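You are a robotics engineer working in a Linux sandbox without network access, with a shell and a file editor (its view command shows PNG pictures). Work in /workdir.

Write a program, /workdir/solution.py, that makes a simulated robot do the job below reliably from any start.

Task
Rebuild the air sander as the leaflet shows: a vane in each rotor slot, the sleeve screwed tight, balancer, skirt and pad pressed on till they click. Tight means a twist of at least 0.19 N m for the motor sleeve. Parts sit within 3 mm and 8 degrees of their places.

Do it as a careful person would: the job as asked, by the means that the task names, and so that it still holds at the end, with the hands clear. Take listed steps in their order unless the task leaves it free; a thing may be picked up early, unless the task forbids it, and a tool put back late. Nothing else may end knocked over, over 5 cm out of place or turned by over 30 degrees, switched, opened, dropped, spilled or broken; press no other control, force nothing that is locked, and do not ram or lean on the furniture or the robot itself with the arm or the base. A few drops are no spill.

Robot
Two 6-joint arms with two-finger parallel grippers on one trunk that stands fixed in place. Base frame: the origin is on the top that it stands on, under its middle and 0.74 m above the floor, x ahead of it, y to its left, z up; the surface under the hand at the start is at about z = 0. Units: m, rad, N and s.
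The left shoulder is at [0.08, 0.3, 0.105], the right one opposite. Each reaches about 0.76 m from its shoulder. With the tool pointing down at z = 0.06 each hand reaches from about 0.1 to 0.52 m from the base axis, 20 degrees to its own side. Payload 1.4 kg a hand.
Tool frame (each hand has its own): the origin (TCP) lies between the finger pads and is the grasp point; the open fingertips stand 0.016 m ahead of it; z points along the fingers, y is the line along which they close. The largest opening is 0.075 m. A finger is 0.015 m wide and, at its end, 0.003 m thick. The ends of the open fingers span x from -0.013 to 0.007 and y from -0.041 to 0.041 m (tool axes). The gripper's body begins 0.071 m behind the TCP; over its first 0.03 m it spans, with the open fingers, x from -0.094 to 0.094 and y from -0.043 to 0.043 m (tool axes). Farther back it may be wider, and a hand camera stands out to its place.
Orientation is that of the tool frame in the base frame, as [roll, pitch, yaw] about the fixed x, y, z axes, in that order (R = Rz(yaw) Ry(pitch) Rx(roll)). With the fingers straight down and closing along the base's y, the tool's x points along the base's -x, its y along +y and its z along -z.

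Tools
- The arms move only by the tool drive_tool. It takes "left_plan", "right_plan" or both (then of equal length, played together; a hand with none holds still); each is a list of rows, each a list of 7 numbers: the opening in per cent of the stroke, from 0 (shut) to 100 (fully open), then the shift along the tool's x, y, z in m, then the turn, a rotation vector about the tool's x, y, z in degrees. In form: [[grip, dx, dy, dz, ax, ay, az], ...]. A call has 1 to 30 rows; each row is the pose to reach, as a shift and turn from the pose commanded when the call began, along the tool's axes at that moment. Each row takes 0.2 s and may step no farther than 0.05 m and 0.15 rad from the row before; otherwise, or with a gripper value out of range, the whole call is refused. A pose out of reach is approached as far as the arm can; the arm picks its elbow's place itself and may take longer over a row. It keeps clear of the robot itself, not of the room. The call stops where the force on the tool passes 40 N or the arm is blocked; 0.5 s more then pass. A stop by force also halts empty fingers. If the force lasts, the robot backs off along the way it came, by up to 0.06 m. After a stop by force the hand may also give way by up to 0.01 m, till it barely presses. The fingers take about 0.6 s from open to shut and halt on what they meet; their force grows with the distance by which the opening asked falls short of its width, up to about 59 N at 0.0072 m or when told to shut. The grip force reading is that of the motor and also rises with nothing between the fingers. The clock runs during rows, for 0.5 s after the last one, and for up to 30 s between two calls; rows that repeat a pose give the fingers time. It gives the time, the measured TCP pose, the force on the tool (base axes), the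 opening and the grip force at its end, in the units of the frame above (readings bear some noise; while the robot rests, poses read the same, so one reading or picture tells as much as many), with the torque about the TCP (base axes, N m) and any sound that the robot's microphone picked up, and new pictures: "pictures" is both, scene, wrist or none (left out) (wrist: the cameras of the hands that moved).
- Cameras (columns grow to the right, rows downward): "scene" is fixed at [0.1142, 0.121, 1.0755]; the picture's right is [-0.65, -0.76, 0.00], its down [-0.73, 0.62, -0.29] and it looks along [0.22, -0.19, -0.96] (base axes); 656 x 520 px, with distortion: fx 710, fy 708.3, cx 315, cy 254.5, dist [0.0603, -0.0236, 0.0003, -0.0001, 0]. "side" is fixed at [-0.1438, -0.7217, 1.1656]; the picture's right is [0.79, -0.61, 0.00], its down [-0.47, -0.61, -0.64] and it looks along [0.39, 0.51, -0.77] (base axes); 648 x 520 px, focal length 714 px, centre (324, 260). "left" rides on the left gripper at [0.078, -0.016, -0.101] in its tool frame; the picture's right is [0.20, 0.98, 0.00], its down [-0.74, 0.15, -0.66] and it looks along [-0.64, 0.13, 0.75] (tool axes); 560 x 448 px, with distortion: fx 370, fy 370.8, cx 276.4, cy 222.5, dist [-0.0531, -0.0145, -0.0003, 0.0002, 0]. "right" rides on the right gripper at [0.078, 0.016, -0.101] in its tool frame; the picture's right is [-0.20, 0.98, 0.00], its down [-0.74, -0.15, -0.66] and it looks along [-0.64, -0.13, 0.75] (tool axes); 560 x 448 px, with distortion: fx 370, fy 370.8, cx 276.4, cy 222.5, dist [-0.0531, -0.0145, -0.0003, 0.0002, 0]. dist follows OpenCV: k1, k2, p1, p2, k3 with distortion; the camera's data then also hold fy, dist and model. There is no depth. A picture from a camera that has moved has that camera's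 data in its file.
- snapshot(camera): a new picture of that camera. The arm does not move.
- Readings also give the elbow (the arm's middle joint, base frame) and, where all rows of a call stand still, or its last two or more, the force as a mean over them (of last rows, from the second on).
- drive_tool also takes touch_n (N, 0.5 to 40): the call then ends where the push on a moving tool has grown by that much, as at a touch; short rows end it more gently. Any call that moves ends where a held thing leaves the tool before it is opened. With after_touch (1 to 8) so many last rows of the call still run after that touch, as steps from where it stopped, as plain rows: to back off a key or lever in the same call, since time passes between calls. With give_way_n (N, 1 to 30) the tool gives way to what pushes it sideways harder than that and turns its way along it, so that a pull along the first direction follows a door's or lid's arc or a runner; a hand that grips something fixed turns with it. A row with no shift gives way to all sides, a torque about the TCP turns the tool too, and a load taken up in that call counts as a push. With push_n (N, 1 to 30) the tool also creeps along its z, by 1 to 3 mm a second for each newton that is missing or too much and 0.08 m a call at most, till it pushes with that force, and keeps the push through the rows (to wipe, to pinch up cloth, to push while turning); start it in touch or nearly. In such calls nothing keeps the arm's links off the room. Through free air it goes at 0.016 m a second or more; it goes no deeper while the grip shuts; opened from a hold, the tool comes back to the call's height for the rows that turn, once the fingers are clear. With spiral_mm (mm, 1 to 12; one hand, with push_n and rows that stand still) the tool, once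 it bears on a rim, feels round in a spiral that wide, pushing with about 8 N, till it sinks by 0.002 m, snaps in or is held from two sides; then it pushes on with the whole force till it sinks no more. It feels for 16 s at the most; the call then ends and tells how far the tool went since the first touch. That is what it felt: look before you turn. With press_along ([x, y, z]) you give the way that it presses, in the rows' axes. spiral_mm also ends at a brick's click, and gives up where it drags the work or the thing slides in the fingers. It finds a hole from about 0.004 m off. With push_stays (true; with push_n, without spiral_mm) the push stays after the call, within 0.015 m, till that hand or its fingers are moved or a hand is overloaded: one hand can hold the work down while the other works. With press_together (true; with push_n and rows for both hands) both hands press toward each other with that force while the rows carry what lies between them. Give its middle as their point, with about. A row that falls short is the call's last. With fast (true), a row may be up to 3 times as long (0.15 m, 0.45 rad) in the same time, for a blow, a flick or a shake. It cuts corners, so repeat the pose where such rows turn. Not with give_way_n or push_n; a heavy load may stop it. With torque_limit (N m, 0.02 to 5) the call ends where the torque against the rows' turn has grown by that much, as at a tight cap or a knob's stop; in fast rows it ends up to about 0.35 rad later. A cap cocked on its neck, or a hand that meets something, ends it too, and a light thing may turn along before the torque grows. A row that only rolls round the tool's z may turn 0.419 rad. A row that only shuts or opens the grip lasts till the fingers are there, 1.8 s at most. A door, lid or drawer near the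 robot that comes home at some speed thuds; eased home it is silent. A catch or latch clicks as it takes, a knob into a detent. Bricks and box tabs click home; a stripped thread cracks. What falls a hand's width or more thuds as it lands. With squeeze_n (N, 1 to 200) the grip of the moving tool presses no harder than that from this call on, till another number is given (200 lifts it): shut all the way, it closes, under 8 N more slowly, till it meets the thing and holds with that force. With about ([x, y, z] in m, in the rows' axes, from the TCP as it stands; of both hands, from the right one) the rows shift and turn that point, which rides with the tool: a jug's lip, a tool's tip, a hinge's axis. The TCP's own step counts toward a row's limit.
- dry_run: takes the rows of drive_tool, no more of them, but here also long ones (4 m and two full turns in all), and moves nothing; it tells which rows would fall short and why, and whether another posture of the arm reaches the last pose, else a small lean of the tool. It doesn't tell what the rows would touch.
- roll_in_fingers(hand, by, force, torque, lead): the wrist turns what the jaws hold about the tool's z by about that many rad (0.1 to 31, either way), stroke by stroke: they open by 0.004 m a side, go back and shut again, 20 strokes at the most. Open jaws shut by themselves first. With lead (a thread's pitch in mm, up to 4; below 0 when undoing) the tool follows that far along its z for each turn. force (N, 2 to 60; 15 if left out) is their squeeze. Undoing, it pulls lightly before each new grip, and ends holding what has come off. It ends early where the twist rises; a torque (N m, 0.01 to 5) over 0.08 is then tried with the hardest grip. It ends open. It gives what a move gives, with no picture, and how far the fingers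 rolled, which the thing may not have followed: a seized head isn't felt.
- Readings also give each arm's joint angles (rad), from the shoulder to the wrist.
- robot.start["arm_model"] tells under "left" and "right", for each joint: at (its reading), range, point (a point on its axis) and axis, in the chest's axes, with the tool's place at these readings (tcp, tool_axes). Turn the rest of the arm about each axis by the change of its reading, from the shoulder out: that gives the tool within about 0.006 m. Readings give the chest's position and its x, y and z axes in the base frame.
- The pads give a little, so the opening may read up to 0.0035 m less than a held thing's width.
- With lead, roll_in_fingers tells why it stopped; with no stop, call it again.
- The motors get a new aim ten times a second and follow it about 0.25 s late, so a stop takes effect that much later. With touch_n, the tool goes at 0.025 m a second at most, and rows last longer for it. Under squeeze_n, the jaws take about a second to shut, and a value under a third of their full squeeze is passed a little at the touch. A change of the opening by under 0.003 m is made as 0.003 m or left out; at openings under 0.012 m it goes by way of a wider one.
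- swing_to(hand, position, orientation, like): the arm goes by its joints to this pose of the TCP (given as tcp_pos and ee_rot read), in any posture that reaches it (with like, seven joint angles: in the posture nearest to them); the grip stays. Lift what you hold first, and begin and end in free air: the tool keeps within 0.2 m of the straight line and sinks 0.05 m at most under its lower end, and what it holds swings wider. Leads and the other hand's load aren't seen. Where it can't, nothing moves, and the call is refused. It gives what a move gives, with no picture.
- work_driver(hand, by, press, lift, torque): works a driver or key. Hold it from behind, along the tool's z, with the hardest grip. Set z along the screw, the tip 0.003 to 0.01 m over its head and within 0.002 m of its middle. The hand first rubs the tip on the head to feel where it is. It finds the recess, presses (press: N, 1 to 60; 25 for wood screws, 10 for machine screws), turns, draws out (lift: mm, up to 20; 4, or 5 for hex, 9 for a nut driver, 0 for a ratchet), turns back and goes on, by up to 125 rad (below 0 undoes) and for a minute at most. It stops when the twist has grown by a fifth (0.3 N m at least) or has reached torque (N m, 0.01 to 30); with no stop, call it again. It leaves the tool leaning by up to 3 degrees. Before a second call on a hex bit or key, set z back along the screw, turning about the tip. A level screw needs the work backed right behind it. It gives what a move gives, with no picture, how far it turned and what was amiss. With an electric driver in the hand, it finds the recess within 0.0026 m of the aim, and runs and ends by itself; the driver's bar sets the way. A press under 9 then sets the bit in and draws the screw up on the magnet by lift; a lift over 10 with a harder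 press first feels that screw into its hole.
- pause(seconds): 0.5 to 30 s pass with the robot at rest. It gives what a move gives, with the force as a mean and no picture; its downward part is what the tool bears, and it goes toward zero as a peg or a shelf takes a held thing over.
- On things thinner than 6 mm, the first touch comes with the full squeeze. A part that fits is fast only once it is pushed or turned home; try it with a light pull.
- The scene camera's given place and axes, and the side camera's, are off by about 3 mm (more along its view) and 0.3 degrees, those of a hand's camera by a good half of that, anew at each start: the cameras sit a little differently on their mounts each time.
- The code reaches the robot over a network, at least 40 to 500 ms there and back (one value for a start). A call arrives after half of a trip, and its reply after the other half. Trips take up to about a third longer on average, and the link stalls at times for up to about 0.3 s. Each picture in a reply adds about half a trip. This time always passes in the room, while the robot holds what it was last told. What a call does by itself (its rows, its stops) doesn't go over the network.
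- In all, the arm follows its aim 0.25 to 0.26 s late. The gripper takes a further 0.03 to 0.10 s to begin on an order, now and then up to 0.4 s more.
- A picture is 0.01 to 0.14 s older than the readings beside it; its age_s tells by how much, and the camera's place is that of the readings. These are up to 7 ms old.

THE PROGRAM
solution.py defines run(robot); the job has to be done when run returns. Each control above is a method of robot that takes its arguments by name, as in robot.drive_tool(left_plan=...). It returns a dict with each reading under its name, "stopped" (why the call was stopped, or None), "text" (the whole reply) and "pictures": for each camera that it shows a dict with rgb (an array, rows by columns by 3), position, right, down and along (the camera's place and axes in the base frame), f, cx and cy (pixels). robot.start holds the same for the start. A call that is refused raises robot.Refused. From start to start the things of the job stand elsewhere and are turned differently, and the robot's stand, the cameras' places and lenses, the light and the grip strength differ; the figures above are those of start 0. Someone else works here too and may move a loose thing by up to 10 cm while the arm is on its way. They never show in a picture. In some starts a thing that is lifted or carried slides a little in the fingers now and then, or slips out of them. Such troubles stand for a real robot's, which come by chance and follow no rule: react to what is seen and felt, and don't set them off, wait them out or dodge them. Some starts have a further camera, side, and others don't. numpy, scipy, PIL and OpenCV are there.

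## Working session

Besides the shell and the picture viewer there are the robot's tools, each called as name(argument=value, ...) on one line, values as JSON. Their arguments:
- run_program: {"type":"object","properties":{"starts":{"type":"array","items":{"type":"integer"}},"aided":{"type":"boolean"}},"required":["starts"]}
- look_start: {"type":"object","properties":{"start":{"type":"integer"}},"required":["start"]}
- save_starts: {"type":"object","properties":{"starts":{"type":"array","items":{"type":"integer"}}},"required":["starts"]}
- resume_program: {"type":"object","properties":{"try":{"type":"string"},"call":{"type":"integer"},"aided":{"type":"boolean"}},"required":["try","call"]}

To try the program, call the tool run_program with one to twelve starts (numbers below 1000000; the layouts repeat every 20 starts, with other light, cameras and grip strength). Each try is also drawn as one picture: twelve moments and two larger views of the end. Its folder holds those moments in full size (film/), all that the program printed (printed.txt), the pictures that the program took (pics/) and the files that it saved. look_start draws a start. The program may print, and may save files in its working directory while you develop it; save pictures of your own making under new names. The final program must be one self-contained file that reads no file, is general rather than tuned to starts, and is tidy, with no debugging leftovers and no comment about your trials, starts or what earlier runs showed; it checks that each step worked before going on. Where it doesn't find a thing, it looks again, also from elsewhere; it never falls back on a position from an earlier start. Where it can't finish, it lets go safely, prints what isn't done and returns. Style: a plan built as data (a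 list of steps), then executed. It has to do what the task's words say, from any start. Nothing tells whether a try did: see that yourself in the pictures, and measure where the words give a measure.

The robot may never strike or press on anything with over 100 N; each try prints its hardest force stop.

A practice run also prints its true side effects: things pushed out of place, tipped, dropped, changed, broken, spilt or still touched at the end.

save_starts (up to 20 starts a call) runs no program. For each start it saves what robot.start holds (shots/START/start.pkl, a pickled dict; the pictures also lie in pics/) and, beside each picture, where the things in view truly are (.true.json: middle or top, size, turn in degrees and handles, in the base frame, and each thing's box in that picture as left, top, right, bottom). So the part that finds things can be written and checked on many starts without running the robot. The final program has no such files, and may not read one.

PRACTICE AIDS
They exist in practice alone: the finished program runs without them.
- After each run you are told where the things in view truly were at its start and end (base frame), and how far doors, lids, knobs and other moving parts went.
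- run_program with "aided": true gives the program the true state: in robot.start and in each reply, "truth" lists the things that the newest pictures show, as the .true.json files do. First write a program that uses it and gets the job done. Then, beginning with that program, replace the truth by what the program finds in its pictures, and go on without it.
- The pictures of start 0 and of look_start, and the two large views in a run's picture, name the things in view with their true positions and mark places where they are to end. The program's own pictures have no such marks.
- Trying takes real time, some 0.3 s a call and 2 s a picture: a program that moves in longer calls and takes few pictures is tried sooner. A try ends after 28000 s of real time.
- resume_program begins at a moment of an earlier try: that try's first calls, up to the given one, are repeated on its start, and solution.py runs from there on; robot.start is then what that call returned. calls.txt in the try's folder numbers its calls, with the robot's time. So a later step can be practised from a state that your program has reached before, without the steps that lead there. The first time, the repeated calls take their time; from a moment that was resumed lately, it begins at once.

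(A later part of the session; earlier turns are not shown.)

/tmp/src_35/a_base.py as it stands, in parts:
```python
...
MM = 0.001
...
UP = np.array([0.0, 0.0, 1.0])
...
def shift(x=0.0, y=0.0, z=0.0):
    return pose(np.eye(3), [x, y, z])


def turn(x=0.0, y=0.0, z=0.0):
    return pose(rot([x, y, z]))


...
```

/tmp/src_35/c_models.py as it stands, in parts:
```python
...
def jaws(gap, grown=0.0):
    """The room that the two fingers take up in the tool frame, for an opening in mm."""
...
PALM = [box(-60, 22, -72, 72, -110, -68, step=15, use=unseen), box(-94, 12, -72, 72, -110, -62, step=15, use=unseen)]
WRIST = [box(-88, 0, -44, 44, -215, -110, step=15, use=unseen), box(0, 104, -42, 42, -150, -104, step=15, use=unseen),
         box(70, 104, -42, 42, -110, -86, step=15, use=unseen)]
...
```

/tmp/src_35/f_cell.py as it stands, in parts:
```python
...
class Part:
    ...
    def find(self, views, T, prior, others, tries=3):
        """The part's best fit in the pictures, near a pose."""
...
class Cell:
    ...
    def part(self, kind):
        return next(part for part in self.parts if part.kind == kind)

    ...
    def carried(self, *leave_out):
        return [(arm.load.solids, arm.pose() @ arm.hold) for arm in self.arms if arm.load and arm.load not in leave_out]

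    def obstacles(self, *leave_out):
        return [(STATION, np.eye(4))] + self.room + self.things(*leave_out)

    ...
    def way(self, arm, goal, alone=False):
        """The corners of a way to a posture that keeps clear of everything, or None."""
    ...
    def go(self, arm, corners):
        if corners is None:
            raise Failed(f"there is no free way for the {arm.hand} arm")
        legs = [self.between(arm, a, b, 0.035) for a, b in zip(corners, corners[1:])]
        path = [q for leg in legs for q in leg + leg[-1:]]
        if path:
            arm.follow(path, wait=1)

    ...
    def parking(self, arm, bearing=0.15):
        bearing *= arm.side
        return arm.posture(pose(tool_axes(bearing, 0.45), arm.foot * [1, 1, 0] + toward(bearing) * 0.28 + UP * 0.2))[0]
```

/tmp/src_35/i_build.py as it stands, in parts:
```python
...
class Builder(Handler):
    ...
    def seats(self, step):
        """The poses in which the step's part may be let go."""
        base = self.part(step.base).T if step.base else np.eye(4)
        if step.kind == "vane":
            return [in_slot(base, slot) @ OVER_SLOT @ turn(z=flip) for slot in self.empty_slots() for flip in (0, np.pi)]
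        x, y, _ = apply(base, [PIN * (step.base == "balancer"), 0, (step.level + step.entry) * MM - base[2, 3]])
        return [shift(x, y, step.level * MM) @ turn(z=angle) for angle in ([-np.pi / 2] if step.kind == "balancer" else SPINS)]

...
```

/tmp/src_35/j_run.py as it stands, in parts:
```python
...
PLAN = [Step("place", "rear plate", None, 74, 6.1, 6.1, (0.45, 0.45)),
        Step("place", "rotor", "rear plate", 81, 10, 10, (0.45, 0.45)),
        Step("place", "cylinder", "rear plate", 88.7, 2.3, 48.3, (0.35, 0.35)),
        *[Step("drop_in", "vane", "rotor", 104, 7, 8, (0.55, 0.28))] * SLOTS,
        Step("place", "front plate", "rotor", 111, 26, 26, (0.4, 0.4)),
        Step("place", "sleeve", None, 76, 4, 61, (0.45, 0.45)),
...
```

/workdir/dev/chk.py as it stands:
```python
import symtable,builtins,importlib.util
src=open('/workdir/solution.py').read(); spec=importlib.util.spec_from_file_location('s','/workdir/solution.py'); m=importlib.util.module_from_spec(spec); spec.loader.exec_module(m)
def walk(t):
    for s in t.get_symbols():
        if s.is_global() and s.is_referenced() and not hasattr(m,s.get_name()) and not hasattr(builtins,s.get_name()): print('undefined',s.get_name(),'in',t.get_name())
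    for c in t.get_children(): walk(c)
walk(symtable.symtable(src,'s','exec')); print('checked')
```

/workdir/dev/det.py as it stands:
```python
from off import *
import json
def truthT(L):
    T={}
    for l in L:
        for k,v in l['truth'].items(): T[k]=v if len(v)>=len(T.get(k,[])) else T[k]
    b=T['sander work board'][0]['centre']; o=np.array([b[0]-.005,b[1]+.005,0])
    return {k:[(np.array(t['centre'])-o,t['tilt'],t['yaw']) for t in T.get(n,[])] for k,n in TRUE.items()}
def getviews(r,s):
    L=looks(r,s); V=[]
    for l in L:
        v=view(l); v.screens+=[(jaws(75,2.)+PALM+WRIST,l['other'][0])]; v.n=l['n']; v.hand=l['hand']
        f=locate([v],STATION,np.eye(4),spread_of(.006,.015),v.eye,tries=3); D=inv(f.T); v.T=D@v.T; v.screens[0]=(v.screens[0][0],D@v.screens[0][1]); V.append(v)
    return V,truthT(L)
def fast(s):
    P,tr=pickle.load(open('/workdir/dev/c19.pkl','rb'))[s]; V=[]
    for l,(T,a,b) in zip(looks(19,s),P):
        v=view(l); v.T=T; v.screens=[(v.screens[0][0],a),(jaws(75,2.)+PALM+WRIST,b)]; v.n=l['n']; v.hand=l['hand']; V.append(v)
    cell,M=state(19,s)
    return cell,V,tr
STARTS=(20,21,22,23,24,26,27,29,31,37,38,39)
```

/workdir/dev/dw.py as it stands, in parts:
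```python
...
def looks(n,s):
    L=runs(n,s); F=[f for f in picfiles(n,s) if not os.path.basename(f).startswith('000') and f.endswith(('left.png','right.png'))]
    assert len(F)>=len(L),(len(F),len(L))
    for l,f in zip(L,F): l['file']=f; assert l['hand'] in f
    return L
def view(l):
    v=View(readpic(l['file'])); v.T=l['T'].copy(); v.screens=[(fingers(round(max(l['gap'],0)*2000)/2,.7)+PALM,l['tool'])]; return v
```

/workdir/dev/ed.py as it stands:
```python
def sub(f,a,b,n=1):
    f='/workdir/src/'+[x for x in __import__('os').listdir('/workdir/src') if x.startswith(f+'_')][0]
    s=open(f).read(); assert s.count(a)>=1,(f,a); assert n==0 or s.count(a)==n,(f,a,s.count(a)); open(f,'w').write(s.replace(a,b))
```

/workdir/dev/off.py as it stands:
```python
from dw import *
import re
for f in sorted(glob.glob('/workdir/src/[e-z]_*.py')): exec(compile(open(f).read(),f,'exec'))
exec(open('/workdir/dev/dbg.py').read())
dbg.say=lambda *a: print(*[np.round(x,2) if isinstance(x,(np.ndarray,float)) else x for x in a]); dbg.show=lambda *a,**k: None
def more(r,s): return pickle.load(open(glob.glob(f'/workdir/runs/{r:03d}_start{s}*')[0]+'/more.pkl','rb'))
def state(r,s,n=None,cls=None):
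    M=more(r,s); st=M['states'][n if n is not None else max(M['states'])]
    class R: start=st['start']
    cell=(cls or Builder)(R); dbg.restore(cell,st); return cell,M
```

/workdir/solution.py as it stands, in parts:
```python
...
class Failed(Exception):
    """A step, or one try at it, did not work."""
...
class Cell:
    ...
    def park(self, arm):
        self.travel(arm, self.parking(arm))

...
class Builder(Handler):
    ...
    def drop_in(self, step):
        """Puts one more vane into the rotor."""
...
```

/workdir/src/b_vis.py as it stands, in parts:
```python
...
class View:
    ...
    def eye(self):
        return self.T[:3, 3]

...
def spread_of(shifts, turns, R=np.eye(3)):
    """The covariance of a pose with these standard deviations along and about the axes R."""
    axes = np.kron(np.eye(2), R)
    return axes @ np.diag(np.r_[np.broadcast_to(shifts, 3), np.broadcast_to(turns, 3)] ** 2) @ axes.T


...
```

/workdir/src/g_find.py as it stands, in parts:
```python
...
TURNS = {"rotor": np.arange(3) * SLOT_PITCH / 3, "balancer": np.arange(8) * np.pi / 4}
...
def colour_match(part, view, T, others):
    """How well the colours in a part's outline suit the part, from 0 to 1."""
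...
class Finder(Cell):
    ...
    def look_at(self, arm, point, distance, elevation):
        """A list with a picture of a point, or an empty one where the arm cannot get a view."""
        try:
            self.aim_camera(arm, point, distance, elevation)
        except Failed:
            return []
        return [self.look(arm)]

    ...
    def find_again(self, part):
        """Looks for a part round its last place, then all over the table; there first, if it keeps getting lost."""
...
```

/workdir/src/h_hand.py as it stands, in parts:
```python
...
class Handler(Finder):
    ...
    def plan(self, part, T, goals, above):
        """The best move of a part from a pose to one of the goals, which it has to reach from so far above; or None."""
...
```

```bash
cd /workdir/dev; export OMP_NUM_THREADS=1 OPENBLAS_NUM_THREADS=1; nproc; cat > e7.py <<'E'
from ed import sub
sub('f','''        corners = self.way(arm, goal)
        if corners is None and self.way(arm, goal, alone=True) is not None:
            other = self.other(arm)
            for bearing in (0.15, 0.8):
                if corners is None:
                    self.go(other, self.way(other, self.parking(other, bearing)))
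                    corners = self.way(arm, goal)
        self.go(arm, corners)
''','''        corners, other = self.way(arm, goal), self.other(arm)
        if corners is None and self.way(arm, goal, alone=True) is not None:
            swung = other.q + np.eye(6)[0] * other.side * 0.4
            for refuge in (self.parking(other), self.parking(other, 0.8), swung, self.parking(other, 1.2)):
                aside = corners is None and self.way(other, refuge)
                if aside:
                    self.go(other, aside)
                    corners = self.way(arm, goal)
        self.go(arm, corners)
''')
sub('i','''        for _ in range(3):
            turns = [wrap''','''        for bearable in (6.4, 7.5, np.inf):
            turns = [wrap''')
sub('i','''            angle = min(turns, key=abs)
            if abs(angle) < 0.3 or (goals and self.plan(vane, vane.T, goals, above)):
                break
''','''            angle, move = min(turns, key=abs), goals and self.plan(vane, vane.T, goals, above)
            if abs(angle) < 0.3 or (move and move.cost + (move.arm is not arm) < bearable):
                break
''')
sub('i','''    def place(self, step):''','''    def on_sander(self, part, step, views):
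        """The best fit of a part anywhere between its seat and the top of the sander, and a score for it."""
        seat, others = self.seats(step)[0], self.obstacles(part) + self.carried()
        prior = spread_of(np.array([1.5, 1.5, 3]) * MM, [0.04, 0.04, 0.15])
        fits = [part.find(views, shift(z=z * MM) @ seat @ turn(z=angle), prior, others, 2)
                for z in np.arange(0, step.clear + 7, 7) for angle in TURNS.get(part.kind, [0])]
        scored = [(fit.score * min(fit.count / 80, 1) * max(colour_match(part, view, fit.T, others) for view in views), fit)
                  for fit in fits]
        return max(scored, key=lambda entry: entry[0])

    def place(self, step):''')
E
python3 e7.py; cat dw.py | head -40; cat > t_b.py <<'E'
import sys
from det import *
from multiprocessing import Pool
def job(a):
    r,s=a; dbg.quiet=True; dbg.say=lambda *a:None
    M=more(r,s); L=looks(r,s); out=[]
    marks={int(st['tag'].split()[1]):n for n,st in M['states'].items() if st['tag'].startswith('STEP')}
    end=max(M['states']); marks.setdefault(len(PLAN),end)
    for k,step in enumerate(PLAN):
        if step.action not in('place','press') or k not in marks or k+1 not in marks: continue
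        res=[]
        for present,n in ((0,marks[k]),(1,marks[k+1])):
            cell,_=state(r,s,marks[k]); part=cell.part(step.kind); part.T=None; part.seated=False
            ls=[l for l in L if l['n']<=n][-2:]
            if k==0 and not present: ls=[l for l in L if l['n']<=n]; ls=[ls[0]]+[l for l in ls if l['hand']=='right'][:1]
            V=[]
            for l in ls:
                v=view(l); v.screens+=[(jaws(75,2.)+PALM+WRIST,l['other'][0])]; V.append(v)
            sc,f=cell.on_sander(part,step,V); res.append((round(sc,2),round(f.T[2,3]*1e3-step.level,1)))
        out.append((step.kind,res))
    return a,out
if __name__=='__main__':
    R={}
    with Pool(int(sys.argv[1])) as P:
        for a,out in P.imap(job,[(39,s) for s in (171,176,180,187,189,190,191,192,193,198)]):
            for k,res in out: R.setdefault(k,[]).append(res)
    for k,v in R.items():
        print(k); print('  absent ',' '.join('%.2f/%.0f'%x[0] for x in v)); print('  present',' '.join('%.2f/%.1f'%x[1] for x in v))
E
time python3 t_b.py $(nproc)
```

```text
1
import sys,time,pickle
for f in ('a_base','b_vis','c_models','d_chain'): exec(open(f'/workdir/src/{f}.py').read())
from mont import *
np.set_printoptions(precision=3,suppress=True,linewidth=190)
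def rpy(a): return Rotation.from_euler('xyz',a).as_matrix()
def meas(r,h): return pose(rpy(r[h+'_ee_rot']),r[h+'_tcp_pos'])
def draw(view,things,f=2,crop=None,flipit=True,others=()):
    x0,y0,x1,y1=crop if crop is not None else (0,0,view.rgb.shape[1],view.rgb.shape[0])
    im=cv2.resize(view.rgb[y0:y1,x0:x1],None,fx=f,fy=f,interpolation=cv2.INTER_CUBIC)
    for i,(s,T) in enumerate(things):
        p,uv,n=view.outline(s,T,[t for j,t in enumerate(things) if j!=i]+list(others))
        for u in uv:
            c=((u-[x0,y0]+.5)*f-.5)*16
            cv2.circle(im,(int(c[0]),int(c[1])),int(16*min(1.3,.6*f)),[(0,255,0),(255,0,255),(0,255,255),(255,255,0)][i%4],-1,cv2.LINE_AA,4)
    return im[::-1,::-1].copy() if flipit else im
def around(view,P,half):
    u=view.project(np.array(P)); h,w=view.rgb.shape[:2]
    x=int(np.clip(u[0]-half,0,w-2*half)); y=int(np.clip(u[1]-half,0,h-2*half)); return (x,y,x+2*half,y+2*half)
def fitmount(d,h):
    v=View(d['pictures'][h]); v.T=MOUNT[h].copy(); v.screens=[(PALM,np.eye(4))]
    F=locate([v],fingers(round(d[h+'_finger_gap']*1000,1)),np.eye(4),spread_of(.0017,.003),v.eye.copy())
    return inv(F.T)@MOUNT[h]
def origin(rec):
    for n,k,r in rec:
        for t in (r or {}).get('truth',[]):
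            if t['name']=='sander work board': return shift(t['centre'][0]-.005,t['centre'][1]+.005,0)
import json
def picfiles(n,s):
    return sorted(glob.glob(f'/workdir/runs/{n:03d}_start{s}/pics/*.png'),key=lambda f:int(os.path.basename(f).split('_')[0]))
def readpic(f):
    d=json.load(open(f[:-4]+'.json')); d['rgb']=cv2.imread(f)[...,::-1].copy(); return d
def looks(n,s):
    L=runs(n,s); F=[f for f in picfiles(n,s) if not os.path.basename(f).startswith('000') and f.endswith(('left.png','right.png'))]
    assert len(F)>=len(L),(len(F),len(L))
    for l,f in zip(L,F): l['file']=f; assert l['hand'] in f
    return L
def view(l):
    v=View(readpic(l['file'])); v.T=l['T'].copy(); v.screens=[(fingers(round(max(l['gap'],0)*2000)/2,.7)+PALM,l['tool'])]; return v
rear plate
  absent  0.00/-8 0.00/-9 0.00/-9 0.00/-9 0.00/-9 0.00/-9 0.00/-9 0.00/-9 0.00/-9 0.00/-9
  present 0.69/0.2 0.65/-0.1 0.50/-0.3 0.60/-0.2 0.51/0.1 0.60/-0.1 0.57/-0.1 0.60/0.1 0.52/-0.1 0.50/0.2
rotor
  absent  0.18/19 0.18/16 0.10/14 0.17/15 0.10/16 0.13/6 0.21/15 0.14/18 0.13/14 0.11/11
  present 0.72/-0.0 0.72/-0.4 0.52/-0.3 0.65/-0.1 0.70/-0.4 0.55/-0.5 0.70/-0.2 0.63/-0.1 0.61/-0.1 0.67/-0.2
cylinder
  absent  0.24/25 0.28/-0 0.18/-0 0.16/-0 0.22/-0 0.20/-0 0.21/30 0.24/-0 0.22/6 0.26/3
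  present 0.64/0.3 0.68/0.5 0.50/0.5 0.54/0.5 0.57/0.5 0.54/0.8 0.63/0.3 0.64/0.4 0.60/0.4 0.60/0.3
front plate
  absent  0.00/-10 0.00/-10 0.00/-11 0.00/-11 0.00/-10 0.00/-10 0.00/0 0.00/-10 0.00/-10 0.00/-10
  present 0.76/0.9 0.77/0.3 0.66/0.6 0.72/0.5 0.68/0.7 0.58/0.4 0.71/0.6 0.72/0.8 0.66/0.8 0.67/0.6
sleeve
  absent  0.13/17 0.09/57 0.15/54 0.14/63 0.17/18 0.12/49 0.14/49 0.13/21 0.17/50 0.11/50
  present 0.71/0.1 0.73/-0.0 0.63/0.0 0.66/0.1 0.61/0.1 0.56/-0.0 0.68/-0.1 0.70/-0.1 0.63/0.0 0.68/0.1
balancer
  absent  0.16/15 0.18/14 0.14/15 0.16/15 0.17/16 0.15/14 0.16/18 0.16/16 0.17/15 0.16/14
  present 0.66/0.1 0.68/-0.2 0.56/-0.3 0.64/-0.0 0.58/0.0 0.59/-0.4 0.62/-0.0 0.60/0.0 0.57/-0.1 0.64/-0.1
skirt
  absent  0.20/10 0.19/22 0.14/6 0.17/6 0.17/17 0.13/33 0.21/7 0.15/-11 0.16/3 0.13/8
  present 0.82/-0.1 0.81/0.1 0.71/0.2 0.79/0.1 0.76/0.0 0.77/-0.0 0.78/0.3 0.76/0.0 0.76/-0.0 0.75/0.1
pad
  absent  0.03/-8 0.04/-2 0.04/17 0.03/-8 0.07/-0 0.03/-8 0.03/-10 0.04/16 0.01/11 0.04/-13
  present 0.66/0.0 0.75/-0.2 0.59/-0.2 0.60/0.1 0.58/-0.1 0.57/-0.1 0.65/-0.1 0.63/0.0 0.61/-0.1 0.60/-0.2
real	3m9.361s
user	3m8.773s
sys	0m1.029s
```

```bash
cd /workdir/dev; export OMP_NUM_THREADS=1 OPENBLAS_NUM_THREADS=1; cat > e8.py <<'E'
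from ed import sub
sub('i','''    def on_sander(self, part, step, views):
        """The best fit of a part anywhere between its seat and the top of the sander, and a score for it."""
        seat, others = self.seats(step)[0], self.obstacles(part) + self.carried()
        prior = spread_of(np.array([1.5, 1.5, 3]) * MM, [0.04, 0.04, 0.15])
        fits = [part.find(views, shift(z=z * MM) @ seat @ turn(z=angle), prior, others, 2)
                for z in np.arange(0, step.clear + 7, 7) for angle in TURNS.get(part.kind, [0])]
        scored = [(fit.score * min(fit.count / 80, 1) * max(colour_match(part, view, fit.T, others) for view in views), fit)
                  for fit in fits]
        return max(scored, key=lambda entry: entry[0])
''','''    def find_on_sander(self, part, step):
        """Looks for a part that may have fallen onto the sander, anywhere between its seat and the top."""
        views = [view for arm in self.arms if not arm.load for view in self.look_at(arm, UP * 0.11, 0.2, 0.6)]
        seat, others, best = self.seats(step)[0], self.obstacles(part) + self.carried(), 0.4
        prior = spread_of(np.array([1.5, 1.5, 3]) * MM, [0.04, 0.04, 0.15])
        for z, angle in itertools.product(np.arange(0, step.clear + 7, 7) * MM, TURNS.get(part.kind, [0])) if views else ():
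            fit = part.find(views, shift(z=z) @ seat @ turn(z=angle), prior, others, 2)
            score = fit.score * min(fit.count / 80, 1) * max(colour_match(part, view, fit.T, others) for view in views)
            if score > best:
                best, part.T = score, fit.T
        dbg.say("on sander?", part.kind, best, part.T is not None and part.T[:3, 3] * 1e3)  #D
''')
sub('i','''            if part.T is None:
                self.find_again(part)
            part.seated = self.sits''','''            if part.T is None and part.last is not None and part.last[2, 3] > 0.06:
                self.find_on_sander(part, step)
            if part.T is None:
                self.find_again(part)
            part.seated = self.sits''')
E
python3 e8.py; cat mk; cat y1.py; cat fin
```

```text
#!/bin/bash
# mk script.py [run start call]
cd /workdir; cat src/[a-z]_*.py dev/dbg.py > solution.py
if [ -n "$2" ]; then python3 - "$@" >> solution.py <<'F'
import sys,pickle,base64,glob
_,_,r,s,c=sys.argv; d=glob.glob(f'/workdir/runs/{int(r):03d}_start{s}*')[0]
st=pickle.load(open(d+'/more.pkl','rb'))['states'][int(c)]
print('RESUME=pickle.loads(base64.b64decode(%r))'%base64.b64encode(pickle.dumps(st)))
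F
else echo "RESUME=None" >> solution.py; fi
cat dev/$1 >> solution.py; python3 -m py_compile solution.py
STOP=99
def run(robot):
    b=Builder(proxied(robot)); first=0; failure=None
    try:
        if RESUME: dbg.restore(b,RESUME); first=RESUME['cell']['step']
        else: failure=b.attempt(b.set_up,tries=2)
        for i in range(first,min(STOP,len(PLAN))):
            if failure: break
            dbg.step=i; dbg.mark(b,'STEP %d %s'%(i,PLAN[i].kind))
            failure=b.attempt(getattr(b,PLAN[i].action),PLAN[i])
        print('failure',failure,'at',getattr(dbg,'step',None)); dbg.step=getattr(dbg,'step',0)+(not failure); dbg.mark(b,'END')
        b.attempt(b.clear_hands,tries=2)
    except Exception:
        import traceback; dbg.say('CRASH',traceback.format_exc()); print("CRASH")
    finally: dbg.dump(); print('real %.0f'%(time.time()-dbg.t0))
#!/bin/bash
cd /workdir; cat src/[a-z]_*.py | grep -v '#D$' | sed -e :a -e '/^\n*$/{$d;N;ba' -e '}' > solution.py; python3 -m py_compile solution.py; grep -c dbg solution.py; wc -l solution.py
```

```bash
cd /workdir/dev; sed "s/if RESUME: dbg.restore(b,RESUME); first=RESUME\['cell'\]\['step'\]/if RESUME: dbg.restore(b,RESUME); first=RESUME['cell']['step']; b.recover(Failed('x'),False)/; s/^STOP=99/STOP=11/" y1.py > y4.py; ./mk y4.py 39 184 439; sed -n 436,442p ../runs/039_start184/calls.txt | cut -c1-160
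```

```text
436 644.5 s drive_tool
437 644.7 s snapshot
438 649.2 s drive_tool
439 650.1 s swing_to
440 651.2 s drive_tool
441 652.4 s drive_tool
442 657.3 s drive_tool
```

resume_program(try="039_start184", call=439, aided=true)

```text
start 184: the program ran to its end; ended at 849 s after 82 calls; force stops 0; side effects: none; picture: runs/040_start184/film.png
truly, at the start (base frame, m): rear end plate middle [0.215, 0.155, 0.021], turned -175.0 degrees; rotor middle [0.43, 0.228, 0.04], turned 158.0 degrees; motor cylinder middle [0.506, 0.333, 0.023], turned -73.0 degrees; vane middle [0.465, 0.33, 0.022], turned -90.0 degrees; vane middle [0.465, 0.292, 0.022], turned -90.0 degrees; vane middle [0.465, 0.254, 0.022], turned -90.0 degrees; vane middle [0.465, 0.216, 0.022], turned -90.0 degrees; vane middle [0.465, 0.178, 0.022], turned -90.0 degrees; front end plate middle [0.255, -0.223, 0.018], turned 36.0 degrees; motor sleeve middle [0.44, -0.137, 0.039], turned 46.0 degrees; balancer middle [0.443, -0.286, 0.022], turned -144.0 degrees; dust skirt middle [0.435, -0.22, 0.021], turned -90.0 degrees; sanding pad middle [0.337, -0.346, 0.017], turned -176.0 degrees; sander work board middle [0.365, 0.03, 0.012], turned -90.0 degrees; clamped sander body middle [0.36, 0.023, 0.046], turned -90.0 degrees; leaflet middle [0.642, 0.062, 0.133], turned -91.0 degrees
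truly, at the end (base frame, m): rear end plate middle [0.36, 0.035, 0.083], turned 155.0 degrees; rotor middle [0.36, 0.035, 0.109], turned -1.0 degrees; motor cylinder middle [0.36, 0.034, 0.1], turned -115.0 degrees; vane middle [0.351, 0.042, 0.101], turned 144.0 degrees; vane middle [0.351, 0.028, 0.101], turned 33.0 degrees; vane middle [0.363, 0.023, 0.101], turned 102.0 degrees; front end plate middle [0.36, 0.035, 0.117], turned 99.0 degrees; motor sleeve middle [0.36, 0.035, 0.098], turned 69.0 degrees; balancer middle [0.443, -0.286, 0.022], turned -144.0 degrees; dust skirt middle [0.435, -0.22, 0.021], turned -90.0 degrees; sanding pad middle [0.337, -0.346, 0.017], turned -176.0 degrees; clamped sander body middle [0.36, 0.023, 0.046], turned -90.0 degrees; sander work board middle [0.365, 0.03, 0.012], turned -90.0 degrees; leaflet middle [0.642, 0.062, 0.133], turned -91.0 degrees
failure None at 10
real 1614
```

```bash
cd /workdir/dev; export OMP_NUM_THREADS=1 OPENBLAS_NUM_THREADS=1; ./lg 40 184 439 480 | head -12; cat > t_c.py <<'E'
from det import *
cell,M=state(39,194,331); l,r=cell.arms
def go(arm,corners):
    if corners is None: raise Failed('no way '+arm.hand)
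    print('go',arm.hand,np.round(corners[-1],2)); arm.q=corners[-1].copy(); arm.aim=arm.q.copy()
cell.go=go
cell.park(l); cell.park(r)
for n in sorted(M['states']):
    st=M['states'][n]
    if st['tag'].startswith('STEP') and 'vane' in st['tag']:
        cell,_=state(39,194,n)
        class Stop(Exception): pass
        def spin(a): print(n,'spin',round(a,2)); raise Stop
        def fetch(v,g,a): print(n,'fetch',len(g)); raise Stop
        cell.spin_rotor=spin; cell.fetch=fetch
        try: cell.drop_in(PLAN[3])
        except Stop: pass
E
python3 t_c.py; ./fin; python3 chk.py | grep -v "in top"; awk 'length>130' ../solution.py; diff /tmp/final_35.py ../solution.py
```

```text
[441 652s] === mark 441 STEP 9 sleeve real 1155
[448 671s] on sander? sleeve 0.69 [ 0.03 -0.12 76.13]
[448 671s] sits? sleeve [0.03 0.12 0.13] 0.19 False
[448 671s] === mark 448 STEP 10 sleeve real 1187
[458 696s] stroke 8 75.83 0.31 idle 5.62 twist 0.25 [0.1, -0.2, 0.17] 54.5 8.6
[459 700s] stroke 8 75.83 0.31 idle 5.62 twist 0.23 [0.14, 0.15, 0.08] 54.5 8.1
[466 715s] stroke 8 75.21 0.38 idle 3.47 twist 0.26 [0.27, -0.08, 0.12] 54.5 9.1
[467 719s] stroke 8 75.21 0.38 idle 3.47 twist 0.24 [0.16, 0.21, 0.14] 54.5 8.9
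[474 735s] stroke 8 74.44 0.31 idle 6.43 twist 0.25 [0.26, -0.04, 0.14] 54.1 10.6
[475 739s] stroke 8 74.44 0.31 idle 6.43 twist 0.23 [0.3, 0.17, 0.13] 54.1 10.4
go right [-0.8  -0.16  1.69  1.18  1.59 -0.04]
go left [-0.16 -0.17  1.7   1.14  1.56  0.03]
go right [-0.16 -0.16  1.7   1.18  1.58 -0.04]
217 fetch 4
253 spin 1.81
330 spin 1.81
0
2082 solution.py
checked
443c443,445
<     """A body's pose in some pictures, the share of its edges that bear it out, and its covariance about a point."""
---
>     """A body's pose in some pictures, the share of its edges that bear it out, and its covariance about a point.
> 
>     Its variety falls from 1 to 0 as these edges all run one way, as when a rim seen edge-on matches some straight line."""
450c452
<             H, b, support, self.count = info.copy(), -info @ off, 0.0, 0
---
>             H, b, directions, self.count = info.copy(), -info @ off, np.zeros((2, 2)), 0
458c460
<                     support += (weight * np.exp(-0.5 * (offset / 0.8) ** 2)).sum()
---
>                     directions += normal.T * (weight * np.exp(-0.5 * (offset / 0.8) ** 2)) @ normal
460a463
>         support = np.trace(directions)
461a465
>         self.variety = min(np.linalg.eigvalsh(directions)[0] / max(0.12 * support, 1e-9), 1)
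1058c1062
<         corners = self.way(arm, goal)
---
>         corners, other = self.way(arm, goal), self.other(arm)
1060,1063c1064,1068
<             other = self.other(arm)
<             for bearing in (0.15, 0.8):
<                 if corners is None:
<                     self.go(other, self.way(other, self.parking(other, bearing)))
---
>             swung = other.q + np.eye(6)[0] * other.side * 0.4
>             for refuge in (self.parking(other), self.parking(other, 0.8), swung, self.parking(other, 1.2)):
>                 aside = corners is None and self.way(other, refuge)
>                 if aside:
>                     self.go(other, aside)
1278c1283
<                     score = fit.score * explained * min(fit.count / 80, 1)
---
>                     score = fit.score * fit.variety * explained * min(fit.count / 80, 1)
1380c1385
<             scores = [score * colour_match(part, view, fit.T, others) * (1 if self.possible(part, fit.T) else 0.6)
---
>             scores = [score * fit.variety * colour_match(part, view, fit.T, others) * (1 if self.possible(part, fit.T) else 0.6)
1473c1478
<         """Whether the open hand has room round a part, and on its way there."""
---
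>         """Whether the open hand has room round a part, and on its way there. The leaflet gets the widest berth."""
1477,1478c1482,1483
<         poses = [T @ G @ shift(z=-back) for back in (0, BACK_OFF / 2, BACK_OFF)]
<         return all(clearance(solids, P, fixed, near) >= near and clearance(solids, P, loose, apart) >= apart for P in poses)
---
>         return all(clearance(solids, T @ G @ shift(z=-back), bodies, margin) >= margin for back in (0, BACK_OFF / 2, BACK_OFF)
>                    for bodies, margin in ((fixed, near), (loose, apart), (self.room[1:], 3 * apart)))
1799a1805,1815
>     def find_on_sander(self, part, step):
>         """Looks for a part that may have fallen onto the sander, anywhere between its seat and the top."""
>         views = [view for arm in self.arms if not arm.load for view in self.look_at(arm, UP * 0.11, 0.2, 0.6)]
>         seat, others, best = self.seats(step)[0], self.obstacles(part) + self.carried(), 0.4
>         prior = spread_of(np.array([1.5, 1.5, 3]) * MM, [0.04, 0.04, 0.15])
>         for z, angle in itertools.product(np.arange(0, step.clear + 7, 7) * MM, TURNS.get(part.kind, [0])) if views else ():
>             fit = part.find(views, shift(z=z) @ seat @ turn(z=angle), prior, others, 2)
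>             score = fit.score * min(fit.count / 80, 1) * max(colour_match(part, view, fit.T, others) for view in views)
>             if score > best:
>                 best, part.T = score, fit.T
> 
1803a1820,1821
>             if part.T is None and part.last is not None and part.last[2, 3] > 0.06:
>                 self.find_on_sander(part, step)
1902c1920
<         for _ in range(3):
---
>         for bearable in (6.4, 7.5, np.inf):
1905,1906c1923,1924
<             angle = min(turns, key=abs)
<             if abs(angle) < 0.3 or (goals and self.plan(vane, vane.T, goals, above)):
---
>             angle, move = min(turns, key=abs), goals and self.plan(vane, vane.T, goals, above)
>             if abs(angle) < 0.3 or (move and move.cost + (move.arm is not arm) < bearable):
```

```bash
cd /workdir; cp solution.py /tmp/final_41.py; rm -rf /tmp/src_41; cp -r src /tmp/src_41; md5sum solution.py; grep -n "open(\|pickle\|truth\|dbg" solution.py | head
```

```text
c177cd1551e4bc9d4500503492e5fc71  solution.py
```

run_program(starts=[200,201,204,209,211,212,213,214,215,218])

```text
start 200: the program ran to its end; ended at 1132 s after 785 calls; force stops 0; side effects: none; picture: runs/041_start200/film.png
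truly, at the start (base frame, m): rear end plate middle [0.256, -0.159, 0.021], turned -102.0 degrees; rotor middle [0.5, -0.097, 0.04], turned 109.0 degrees; motor cylinder middle [0.331, 0.326, 0.023], turned -84.0 degrees; vane middle [0.465, 0.28, 0.022], turned -90.0 degrees; vane middle [0.465, 0.242, 0.022], turned -90.0 degrees; vane middle [0.465, 0.204, 0.022], turned -90.0 degrees; vane middle [0.465, 0.166, 0.022], turned -90.0 degrees; vane middle [0.465, 0.128, 0.022], turned -90.0 degrees; front end plate middle [0.235, -0.007, 0.018], turned -140.0 degrees; motor sleeve middle [0.481, 0.01, 0.039], turned -32.0 degrees; balancer middle [0.368, -0.244, 0.022], turned 132.0 degrees; dust skirt middle [0.376, -0.388, 0.019], turned 117.0 degrees; sanding pad middle [0.484, -0.369, 0.023], turned 1.0 degrees; clamped sander body middle [0.36, -0.027, 0.046], turned -90.0 degrees; sander work board middle [0.365, -0.02, 0.012], turned -90.0 degrees; leaflet middle [0.646, 0.005, 0.133], turned -91.0 degrees
truly, at the end (base frame, m): rear end plate middle [0.36, -0.015, 0.083], turned -71.0 degrees; motor cylinder middle [0.36, -0.016, 0.1], turned -126.0 degrees; vane middle [0.352, -0.007, 0.101], turned -49.0 degrees; vane middle [0.349, -0.02, 0.101], turned 20.0 degrees; vane middle [0.361, -0.027, 0.101], turned 92.0 degrees; vane middle [0.371, -0.017, 0.101], turned 165.0 degrees; vane middle [0.365, -0.006, 0.101], turned -122.0 degrees; front end plate middle [0.36, -0.015, 0.117], turned -93.0 degrees; motor sleeve middle [0.36, -0.015, 0.098], turned -49.0 degrees; balancer middle [0.36, -0.012, 0.137], turned -91.0 degrees; dust skirt middle [0.36, -0.015, 0.128], turned -169.0 degrees; sanding pad middle [0.36, -0.017, 0.15], turned 62.0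 degrees; clamped sander body middle [0.36, -0.027, 0.046], turned -90.0 degrees; sander work board middle [0.365, -0.02, 0.012], turned -90.0 degrees
The sander is rebuilt.

start 201: the program ran to its end; ended at 1264 s after 823 calls; force stops 0; side effects: none; picture: runs/041_start201/film.png
truly, at the start (base frame, m): rear end plate middle [0.225, 0.096, 0.021], turned -57.0 degrees; rotor middle [0.335, 0.165, 0.04], turned -39.0 degrees; motor cylinder middle [0.381, 0.374, 0.023], turned -139.0 degrees; vane middle [0.465, 0.33, 0.022], turned -90.0 degrees; vane middle [0.465, 0.292, 0.022], turned -90.0 degrees; vane middle [0.465, 0.254, 0.022], turned -90.0 degrees; vane middle [0.465, 0.216, 0.022], turned -90.0 degrees; vane middle [0.465, 0.178, 0.022], turned -90.0 degrees; front end plate middle [0.238, 0.019, 0.018], turned 4.0 degrees; motor sleeve middle [0.488, -0.05, 0.039], turned -179.0 degrees; balancer middle [0.314, -0.279, 0.022], turned 177.0 degrees; dust skirt middle [0.379, -0.307, 0.021], turned 94.0 degrees; sanding pad middle [0.454, -0.298, 0.023], turned -19.0 degrees; sander work board middle [0.365, 0.03, 0.012], turned -90.0 degrees; clamped sander body middle [0.36, 0.023, 0.046], turned -90.0 degrees; leaflet middle [0.643, 0.022, 0.133], turned -88.0 degrees
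truly, at the end (base frame, m): rear end plate middle [0.36, 0.035, 0.083], turned -58.0 degrees; rotor middle [0.36, 0.035, 0.109], turned 102.0 degrees; motor cylinder middle [0.36, 0.035, 0.1], turned 161.0 degrees; vane middle [0.37, 0.041, 0.101], turned -147.0 degrees; vane middle [0.356, 0.024, 0.101], turned 68.0 degrees; vane middle [0.369, 0.028, 0.101], turned 140.0 degrees; front end plate middle [0.36, 0.035, 0.117], turned 23.0 degrees; motor sleeve middle [0.36, 0.035, 0.098], turned -157.0 degrees; balancer middle [0.36, 0.038, 0.137], turned -89.0 degrees; dust skirt middle [0.36, 0.035, 0.128], turned 141.0 degrees; sanding pad middle [0.36, 0.034, 0.15], turned 29.0 degrees; clamped sander body middle [0.36, 0.023, 0.046], turned -90.0 degrees; sander work board middle [0.365, 0.03, 0.012], turned -90.0 degrees
The sander is rebuilt.

start 204: the program ran to its end; ended at 1070 s after 784 calls; force stops 0; side effects: none; picture: runs/041_start204/film.png
truly, at the start (base frame, m): rear end plate middle [0.215, 0.155, 0.021], turned -175.0 degrees; rotor middle [0.43, 0.228, 0.04], turned 158.0 degrees; motor cylinder middle [0.506, 0.333, 0.023], turned -73.0 degrees; vane middle [0.465, 0.33, 0.022], turned -90.0 degrees; vane middle [0.465, 0.292, 0.022], turned -90.0 degrees; vane middle [0.465, 0.254, 0.022], turned -90.0 degrees; vane middle [0.465, 0.216, 0.022], turned -90.0 degrees; vane middle [0.465, 0.178, 0.022], turned -90.0 degrees; front end plate middle [0.255, -0.223, 0.018], turned 36.0 degrees; motor sleeve middle [0.44, -0.137, 0.039], turned 46.0 degrees; balancer middle [0.443, -0.286, 0.022], turned -144.0 degrees; dust skirt middle [0.435, -0.22, 0.021], turned -90.0 degrees; sanding pad middle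 [0.337, -0.346, 0.017], turned -176.0 degrees; sander work board middle [0.365, 0.03, 0.012], turned -90.0 degrees; clamped sander body middle [0.36, 0.023, 0.046], turned -90.0 degrees; leaflet middle [0.642, 0.062, 0.133], turned -91.0 degrees
truly, at the end (base frame, m): rotor middle [0.36, 0.035, 0.109], turned -3.0 degrees; motor cylinder middle [0.361, 0.035, 0.1], turned -118.0 degrees; front end plate middle [0.361, 0.036, 0.117], turned 100.0 degrees; motor sleeve middle [0.36, 0.036, 0.098], turned 60.0 degrees; balancer middle [0.36, 0.038, 0.137], turned -92.0 degrees; dust skirt middle [0.36, 0.036, 0.128], turned -56.0 degrees; sanding pad middle [0.36, 0.034, 0.15], turned -101.0 degrees; clamped sander body middle [0.36, 0.024, 0.046], turned -90.0 degrees; sander work board middle [0.365, 0.03, 0.012], turned -90.0 degrees; leaflet middle [0.642, 0.062, 0.133], turned -91.0 degrees
The sander is rebuilt.

start 209: the program ran to its end; ended at 1163 s after 798 calls; force stops 0; side effects: none; picture: runs/041_start209/film.png
truly, at the start (base frame, m): rear end plate middle [0.244, -0.046, 0.021], turned -69.0 degrees; rotor middle [0.329, 0.266, 0.026], turned 88.0 degrees; motor cylinder middle [0.387, 0.384, 0.023], turned 62.0 degrees; vane middle [0.465, 0.38, 0.022], turned -90.0 degrees; vane middle [0.465, 0.342, 0.022], turned -90.0 degrees; vane middle [0.465, 0.304, 0.022], turned -90.0 degrees; vane middle [0.465, 0.266, 0.022], turned -90.0 degrees; vane middle [0.465, 0.228, 0.022], turned -90.0 degrees; front end plate middle [0.292, -0.174, 0.018], turned -66.0 degrees; motor sleeve middle [0.486, -0.093, 0.039], turned -155.0 degrees; balancer middle [0.314, -0.292, 0.016], turned 24.0 degrees; dust skirt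 middle [0.388, -0.287, 0.019], turned 103.0 degrees; sanding pad middle [0.482, -0.274, 0.023], turned 83.0 degrees; clamped sander body middle [0.36, 0.073, 0.046], turned -90.0 degrees; sander work board middle [0.365, 0.08, 0.012], turned -90.0 degrees; leaflet middle [0.638, 0.022, 0.133], turned -90.0 degrees
truly, at the end (base frame, m): rear end plate middle [0.36, 0.085, 0.083], turned -54.0 degrees; rotor middle [0.36, 0.085, 0.109], turned 0.0 degrees; motor cylinder middle [0.36, 0.085, 0.1], turned 3.0 degrees; vane middle [0.351, 0.091, 0.101], turned 144.0 degrees; vane middle [0.371, 0.085, 0.101], turned -175.0 degrees; vane middle [0.35, 0.078, 0.101], turned 42.0 degrees; vane middle [0.364, 0.074, 0.101], turned 113.0 degrees; motor sleeve middle [0.36, 0.085, 0.098], turned -170.0 degrees; balancer middle [0.36, 0.088, 0.137], turned -90.0 degrees; dust skirt middle [0.36, 0.085, 0.128], turned -169.0 degrees; sanding pad middle [0.36, 0.083, 0.15], turned 128.0 degrees; clamped sander body middle [0.36, 0.073, 0.046], turned -90.0 degrees; sander work board middle [0.365, 0.08, 0.012], turned -90.0 degrees; leaflet middle [0.638, 0.022, 0.133], turned -90.0 degrees
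The sander is rebuilt.

start 211: the program ran to its end; ended at 384 s after 146 calls; force stops 0; side effects: none; picture: runs/041_start211/film.png
truly, at the start (base frame, m): rear end plate middle [0.257, 0.243, 0.021], turned 48.0 degrees; rotor middle [0.461, -0.06, 0.04], turned 98.0 degrees; motor cylinder middle [0.533, 0.342, 0.02], turned 77.0 degrees; vane middle [0.465, 0.33, 0.022], turned -90.0 degrees; vane middle [0.465, 0.292, 0.022], turned -90.0 degrees; vane middle [0.465, 0.254, 0.022], turned -90.0 degrees; vane middle [0.465, 0.216, 0.022], turned -90.0 degrees; vane middle [0.465, 0.178, 0.022], turned -90.0 degrees; front end plate middle [0.283, -0.228, 0.018], turned -6.0 degrees; motor sleeve middle [0.475, -0.182, 0.039], turned 69.0 degrees; balancer middle [0.405, -0.241, 0.022], turned 50.0 degrees; dust skirt middle [0.375, -0.319, 0.021], turned 147.0 degrees; sanding pad middle [0.48, -0.308, 0.023], turned 56.0 degrees; sander work board middle [0.365, 0.03, 0.012], turned -90.0 degrees; clamped sander body middle [0.36, 0.023, 0.046], turned -90.0 degrees; leaflet middle [0.643, 0.008, 0.133], turned -91.0 degrees
truly, at the end (base frame, m): rear end plate middle [0.36, 0.035, 0.083], turned 54.0 degrees; rotor middle [0.43, -0.052, 0.03], turned 85.0 degrees; motor cylinder middle [0.533, 0.342, 0.02], turned 77.0 degrees; vane middle [0.465, 0.33, 0.022], turned -90.0 degrees; vane middle [0.465, 0.292, 0.022], turned -90.0 degrees; vane middle [0.465, 0.254, 0.022], turned -90.0 degrees; vane middle [0.465, 0.216, 0.022], turned -90.0 degrees; vane middle [0.465, 0.178, 0.022], turned -90.0 degrees; front end plate middle [0.283, -0.228, 0.018], turned -6.0 degrees; motor sleeve middle [0.475, -0.182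, 0.039], turned 69.0 degrees; balancer middle [0.405, -0.241, 0.022], turned 50.0 degrees; dust skirt middle [0.375, -0.319, 0.021], turned 147.0 degrees; sanding pad middle [0.48, -0.308, 0.023], turned 56.0 degrees; clamped sander body middle [0.36, 0.023, 0.046], turned -90.0 degrees; sander work board middle [0.365, 0.03, 0.012], turned -90.0 degrees
Stopped because the rotor is not within reach. Not done: place rotor, place cylinder, drop_in vane, drop_in vane, drop_in vane, drop_in vane, drop_in vane, place front plate, place sleeve, screw sleeve, press balancer, press skirt, press pad

start 212: the program ran to its end; ended at 1025 s after 723 calls; force stops 0; side effects: none; picture: runs/041_start212/film.png
truly, at the start (base frame, m): rear end plate middle [0.236, 0.098, 0.021], turned -55.0 degrees; rotor middle [0.356, 0.143, 0.04], turned -18.0 degrees; motor cylinder middle [0.369, 0.249, 0.023], turned 58.0 degrees; vane middle [0.465, 0.23, 0.022], turned -90.0 degrees; vane middle [0.465, 0.192, 0.022], turned -90.0 degrees; vane middle [0.465, 0.154, 0.022], turned -90.0 degrees; vane middle [0.465, 0.116, 0.022], turned -90.0 degrees; vane middle [0.465, 0.078, 0.022], turned -90.0 degrees; front end plate middle [0.261, -0.223, 0.018], turned -172.0 degrees; motor sleeve middle [0.433, -0.227, 0.039], turned -38.0 degrees; balancer middle [0.4, -0.472, 0.01], turned -145.0 degrees; dust skirt middle [0.492, -0.347, 0.021], turned 80.0 degrees; sanding pad middle [0.364, -0.339, 0.023], turned 58.0 degrees; clamped sander body middle [0.36, -0.077, 0.046], turned -90.0 degrees; sander work board middle [0.365, -0.07, 0.012], turned -90.0 degrees; leaflet middle [0.638, -0.054, 0.133], turned -90.0 degrees
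truly, at the end (base frame, m): rear end plate middle [0.36, -0.066, 0.083], turned -87.0 degrees; rotor middle [0.36, -0.066, 0.109], turned 167.0 degrees; motor cylinder middle [0.36, -0.066, 0.1], turned 10.0 degrees; front end plate middle [0.36, -0.066, 0.117], turned -115.0 degrees; motor sleeve middle [0.36, -0.065, 0.098], turned -10.0 degrees; balancer middle [0.36, -0.063, 0.137], turned -88.0 degrees; dust skirt middle [0.36, -0.065, 0.128], turned 108.0 degrees; sanding pad middle [0.36, -0.067, 0.15], turned 118.0 degrees; clamped sander body middle [0.36, -0.077, 0.046], turned -90.0 degrees; sander work board middle [0.365, -0.07, 0.012], turned -90.0 degrees; leaflet middle [0.638, -0.054, 0.133], turned -90.0 degrees
The sander is rebuilt.

start 213: the program ran to its end; ended at 1210 s after 692 calls; force stops 0; side effects: none; picture: runs/041_start213/film.png
truly, at the start (base frame, m): rear end plate middle [0.173, 0.083, 0.021], turned -117.0 degrees; rotor middle [0.392, 0.19, 0.04], turned -171.0 degrees; motor cylinder middle [0.314, 0.426, 0.023], turned 159.0 degrees; vane middle [0.415, 0.38, 0.022], turned -90.0 degrees; vane middle [0.415, 0.342, 0.022], turned -90.0 degrees; vane middle [0.415, 0.304, 0.022], turned -90.0 degrees; vane middle [0.415, 0.266, 0.022], turned -90.0 degrees; vane middle [0.415, 0.228, 0.022], turned -90.0 degrees; front end plate middle [0.201, -0.007, 0.018], turned -17.0 degrees; motor sleeve middle [0.36, -0.085, 0.039], turned -90.0 degrees; balancer middle [0.427, -0.227, 0.022], turned 102.0 degrees; dust skirt middle [0.329, -0.182, 0.021], turned -40.0 degrees; sanding pad middle [0.352, -0.306, 0.011], turned 74.0 degrees; sander work board middle [0.315, 0.08, 0.012], turned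 -90.0 degrees; clamped sander body middle [0.31, 0.073, 0.046], turned -90.0 degrees; leaflet middle [0.591, 0.079, 0.133], turned -89.0 degrees
truly, at the end (base frame, m): rear end plate middle [0.31, 0.085, 0.083], turned -100.0 degrees; rotor middle [0.31, 0.085, 0.109], turned -69.0 degrees; motor cylinder middle [0.31, 0.086, 0.1], turned 84.0 degrees; front end plate middle [0.31, 0.085, 0.117], turned 0.0 degrees; motor sleeve middle [0.31, 0.085, 0.098], turned -89.0 degrees; balancer middle [0.31, 0.088, 0.137], turned -89.0 degrees; dust skirt middle [0.31, 0.085, 0.128], turned -8.0 degrees; sanding pad middle [0.31, 0.084, 0.15], turned -165.0 degrees; clamped sander body middle [0.31, 0.073, 0.046], turned -90.0 degrees; sander work board middle [0.315, 0.08, 0.012], turned -90.0 degrees; leaflet middle [0.591, 0.079, 0.133], turned -89.0 degrees
The sander is rebuilt.

start 214: the program ran to its end; ended at 917 s after 684 calls; force stops 0; side effects: none; picture: runs/041_start214/film.png
truly, at the start (base frame, m): rear end plate middle [0.211, -0.013, 0.021], turned 90.0 degrees; rotor middle [0.46, 0.14, 0.04], turned 5.0 degrees; motor cylinder middle [0.307, 0.282, 0.023], turned -173.0 degrees; vane middle [0.415, 0.28, 0.022], turned -90.0 degrees; vane middle [0.415, 0.242, 0.022], turned -90.0 degrees; vane middle [0.415, 0.204, 0.022], turned -90.0 degrees; vane middle [0.415, 0.166, 0.022], turned -90.0 degrees; vane middle [0.415, 0.128, 0.022], turned -90.0 degrees; front end plate middle [0.232, -0.215, 0.018], turned 6.0 degrees; motor sleeve middle [0.427, -0.015, 0.039], turned 0.0 degrees; balancer middle [0.46, -0.334, 0.022], turned -135.0 degrees; dust skirt middle [0.324, -0.274, 0.021], turned -78.0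 degrees; sanding pad middle [0.283, -0.362, 0.023], turned -170.0 degrees; clamped sander body middle [0.31, -0.027, 0.046], turned -90.0 degrees; sander work board middle [0.315, -0.02, 0.012], turned -90.0 degrees; leaflet middle [0.587, -0.02, 0.133], turned -90.0 degrees
truly, at the end (base frame, m): rear end plate middle [0.31, -0.015, 0.083], turned 69.0 degrees; rotor middle [0.31, -0.015, 0.109], turned 125.0 degrees; motor cylinder middle [0.31, -0.015, 0.1], turned 150.0 degrees; front end plate middle [0.31, -0.015, 0.117], turned -10.0 degrees; motor sleeve middle [0.31, -0.015, 0.098], turned -15.0 degrees; balancer middle [0.31, -0.012, 0.137], turned -88.0 degrees; dust skirt middle [0.31, -0.015, 0.128], turned -32.0 degrees; sanding pad middle [0.31, -0.017, 0.15], turned -79.0 degrees; clamped sander body middle [0.31, -0.027, 0.046], turned -90.0 degrees; sander work board middle [0.315, -0.02, 0.012], turned -90.0 degrees; leaflet middle [0.587, -0.02, 0.133], turned -90.0 degrees
The sander is rebuilt.

start 215: the program ran to its end; ended at 979 s after 738 calls; force stops 0; side effects: none; picture: runs/041_start215/film.png
truly, at the start (base frame, m): rear end plate middle [0.208, -0.087, 0.021], turned 90.0 degrees; rotor middle [0.328, 0.187, 0.04], turned 90.0 degrees; motor cylinder middle [0.419, 0.253, 0.023], turned -58.0 degrees; vane middle [0.465, 0.28, 0.022], turned -90.0 degrees; vane middle [0.465, 0.242, 0.022], turned -90.0 degrees; vane middle [0.465, 0.204, 0.022], turned -90.0 degrees; vane middle [0.465, 0.166, 0.022], turned -90.0 degrees; vane middle [0.465, 0.128, 0.022], turned -90.0 degrees; front end plate middle [0.229, -0.257, 0.018], turned 30.0 degrees; motor sleeve middle [0.473, -0.149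, 0.039], turned 81.0 degrees; balancer middle [0.373, -0.349, 0.022], turned -123.0 degrees; dust skirt middle [0.518, -0.301, 0.021], turned 136.0 degrees; sanding pad middle [0.429, -0.42, 0.011], turned -40.0 degrees; clamped sander body middle [0.36, -0.027, 0.046], turned -90.0 degrees; sander work board middle [0.365, -0.02, 0.012], turned -90.0 degrees; leaflet middle [0.643, -0.016, 0.133], turned -89.0 degrees
truly, at the end (base frame, m): rear end plate middle [0.361, -0.015, 0.083], turned 88.0 degrees; rotor middle [0.361, -0.015, 0.109], turned -159.0 degrees; motor cylinder middle [0.361, -0.015, 0.1], turned -105.0 degrees; front end plate middle [0.361, -0.015, 0.117], turned 104.0 degrees; motor sleeve middle [0.36, -0.015, 0.098], turned 111.0 degrees; balancer middle [0.361, -0.012, 0.137], turned -90.0 degrees; dust skirt middle [0.36, -0.015, 0.128], turned -176.0 degrees; sanding pad middle [0.361, -0.016, 0.15], turned 18.0 degrees; clamped sander body middle [0.36, -0.027, 0.046], turned -90.0 degrees; sander work board middle [0.365, -0.02, 0.012], turned -90.0 degrees
The sander is rebuilt.

start 218: the program ran to its end; ended at 1164 s after 685 calls; force stops 0; side effects: none; picture: runs/041_start218/film.png
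truly, at the start (base frame, m): rear end plate middle [0.229, 0.271, 0.021], turned 77.0 degrees; rotor middle [0.322, 0.256, 0.026], turned -180.0 degrees; motor cylinder middle [0.358, 0.398, 0.02], turned -11.0 degrees; vane middle [0.415, 0.33, 0.022], turned -90.0 degrees; vane middle [0.415, 0.292, 0.022], turned -90.0 degrees; vane middle [0.415, 0.254, 0.022], turned -90.0 degrees; vane middle [0.415, 0.216, 0.022], turned -90.0 degrees; vane middle [0.415, 0.178, 0.022], turned -90.0 degrees; front end plate middle [0.205, 0.064, 0.018], turned 175.0 degrees; motor sleeve middle [0.273, -0.119, 0.039], turned 21.0 degrees; balancer middle [0.391, -0.381, 0.01], turned 160.0 degrees; dust skirt middle [0.385, -0.22, 0.021], turned -90.0 degrees; sanding pad middle [0.32, -0.34, 0.019], turned 106.0 degrees; sander work board middle [0.315, 0.03, 0.012], turned -90.0 degrees; clamped sander body middle [0.31, 0.023, 0.046], turned -90.0 degrees; leaflet middle [0.589, 0.044, 0.133], turned -89.0 degrees
truly, at the end (base frame, m): rear end plate middle [0.31, 0.035, 0.083], turned 90.0 degrees; rotor middle [0.31, 0.035, 0.109], turned -148.0 degrees; motor cylinder middle [0.31, 0.035, 0.1], turned -116.0 degrees; front end plate middle [0.31, 0.035, 0.117], turned -170.0 degrees; motor sleeve middle [0.31, 0.035, 0.098], turned 36.0 degrees; balancer middle [0.31, 0.038, 0.137], turned -91.0 degrees; dust skirt middle [0.31, 0.035, 0.128], turned -44.0 degrees; sanding pad middle [0.31, 0.033, 0.15], turned -154.0 degrees; clamped sander body middle [0.31, 0.023, 0.046], turned -90.0 degrees; sander work board middle [0.315, 0.03, 0.012], turned -90.0 degrees; leaflet middle [0.589, 0.044, 0.133], turned -89.0 degrees
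The sander is rebuilt.
```

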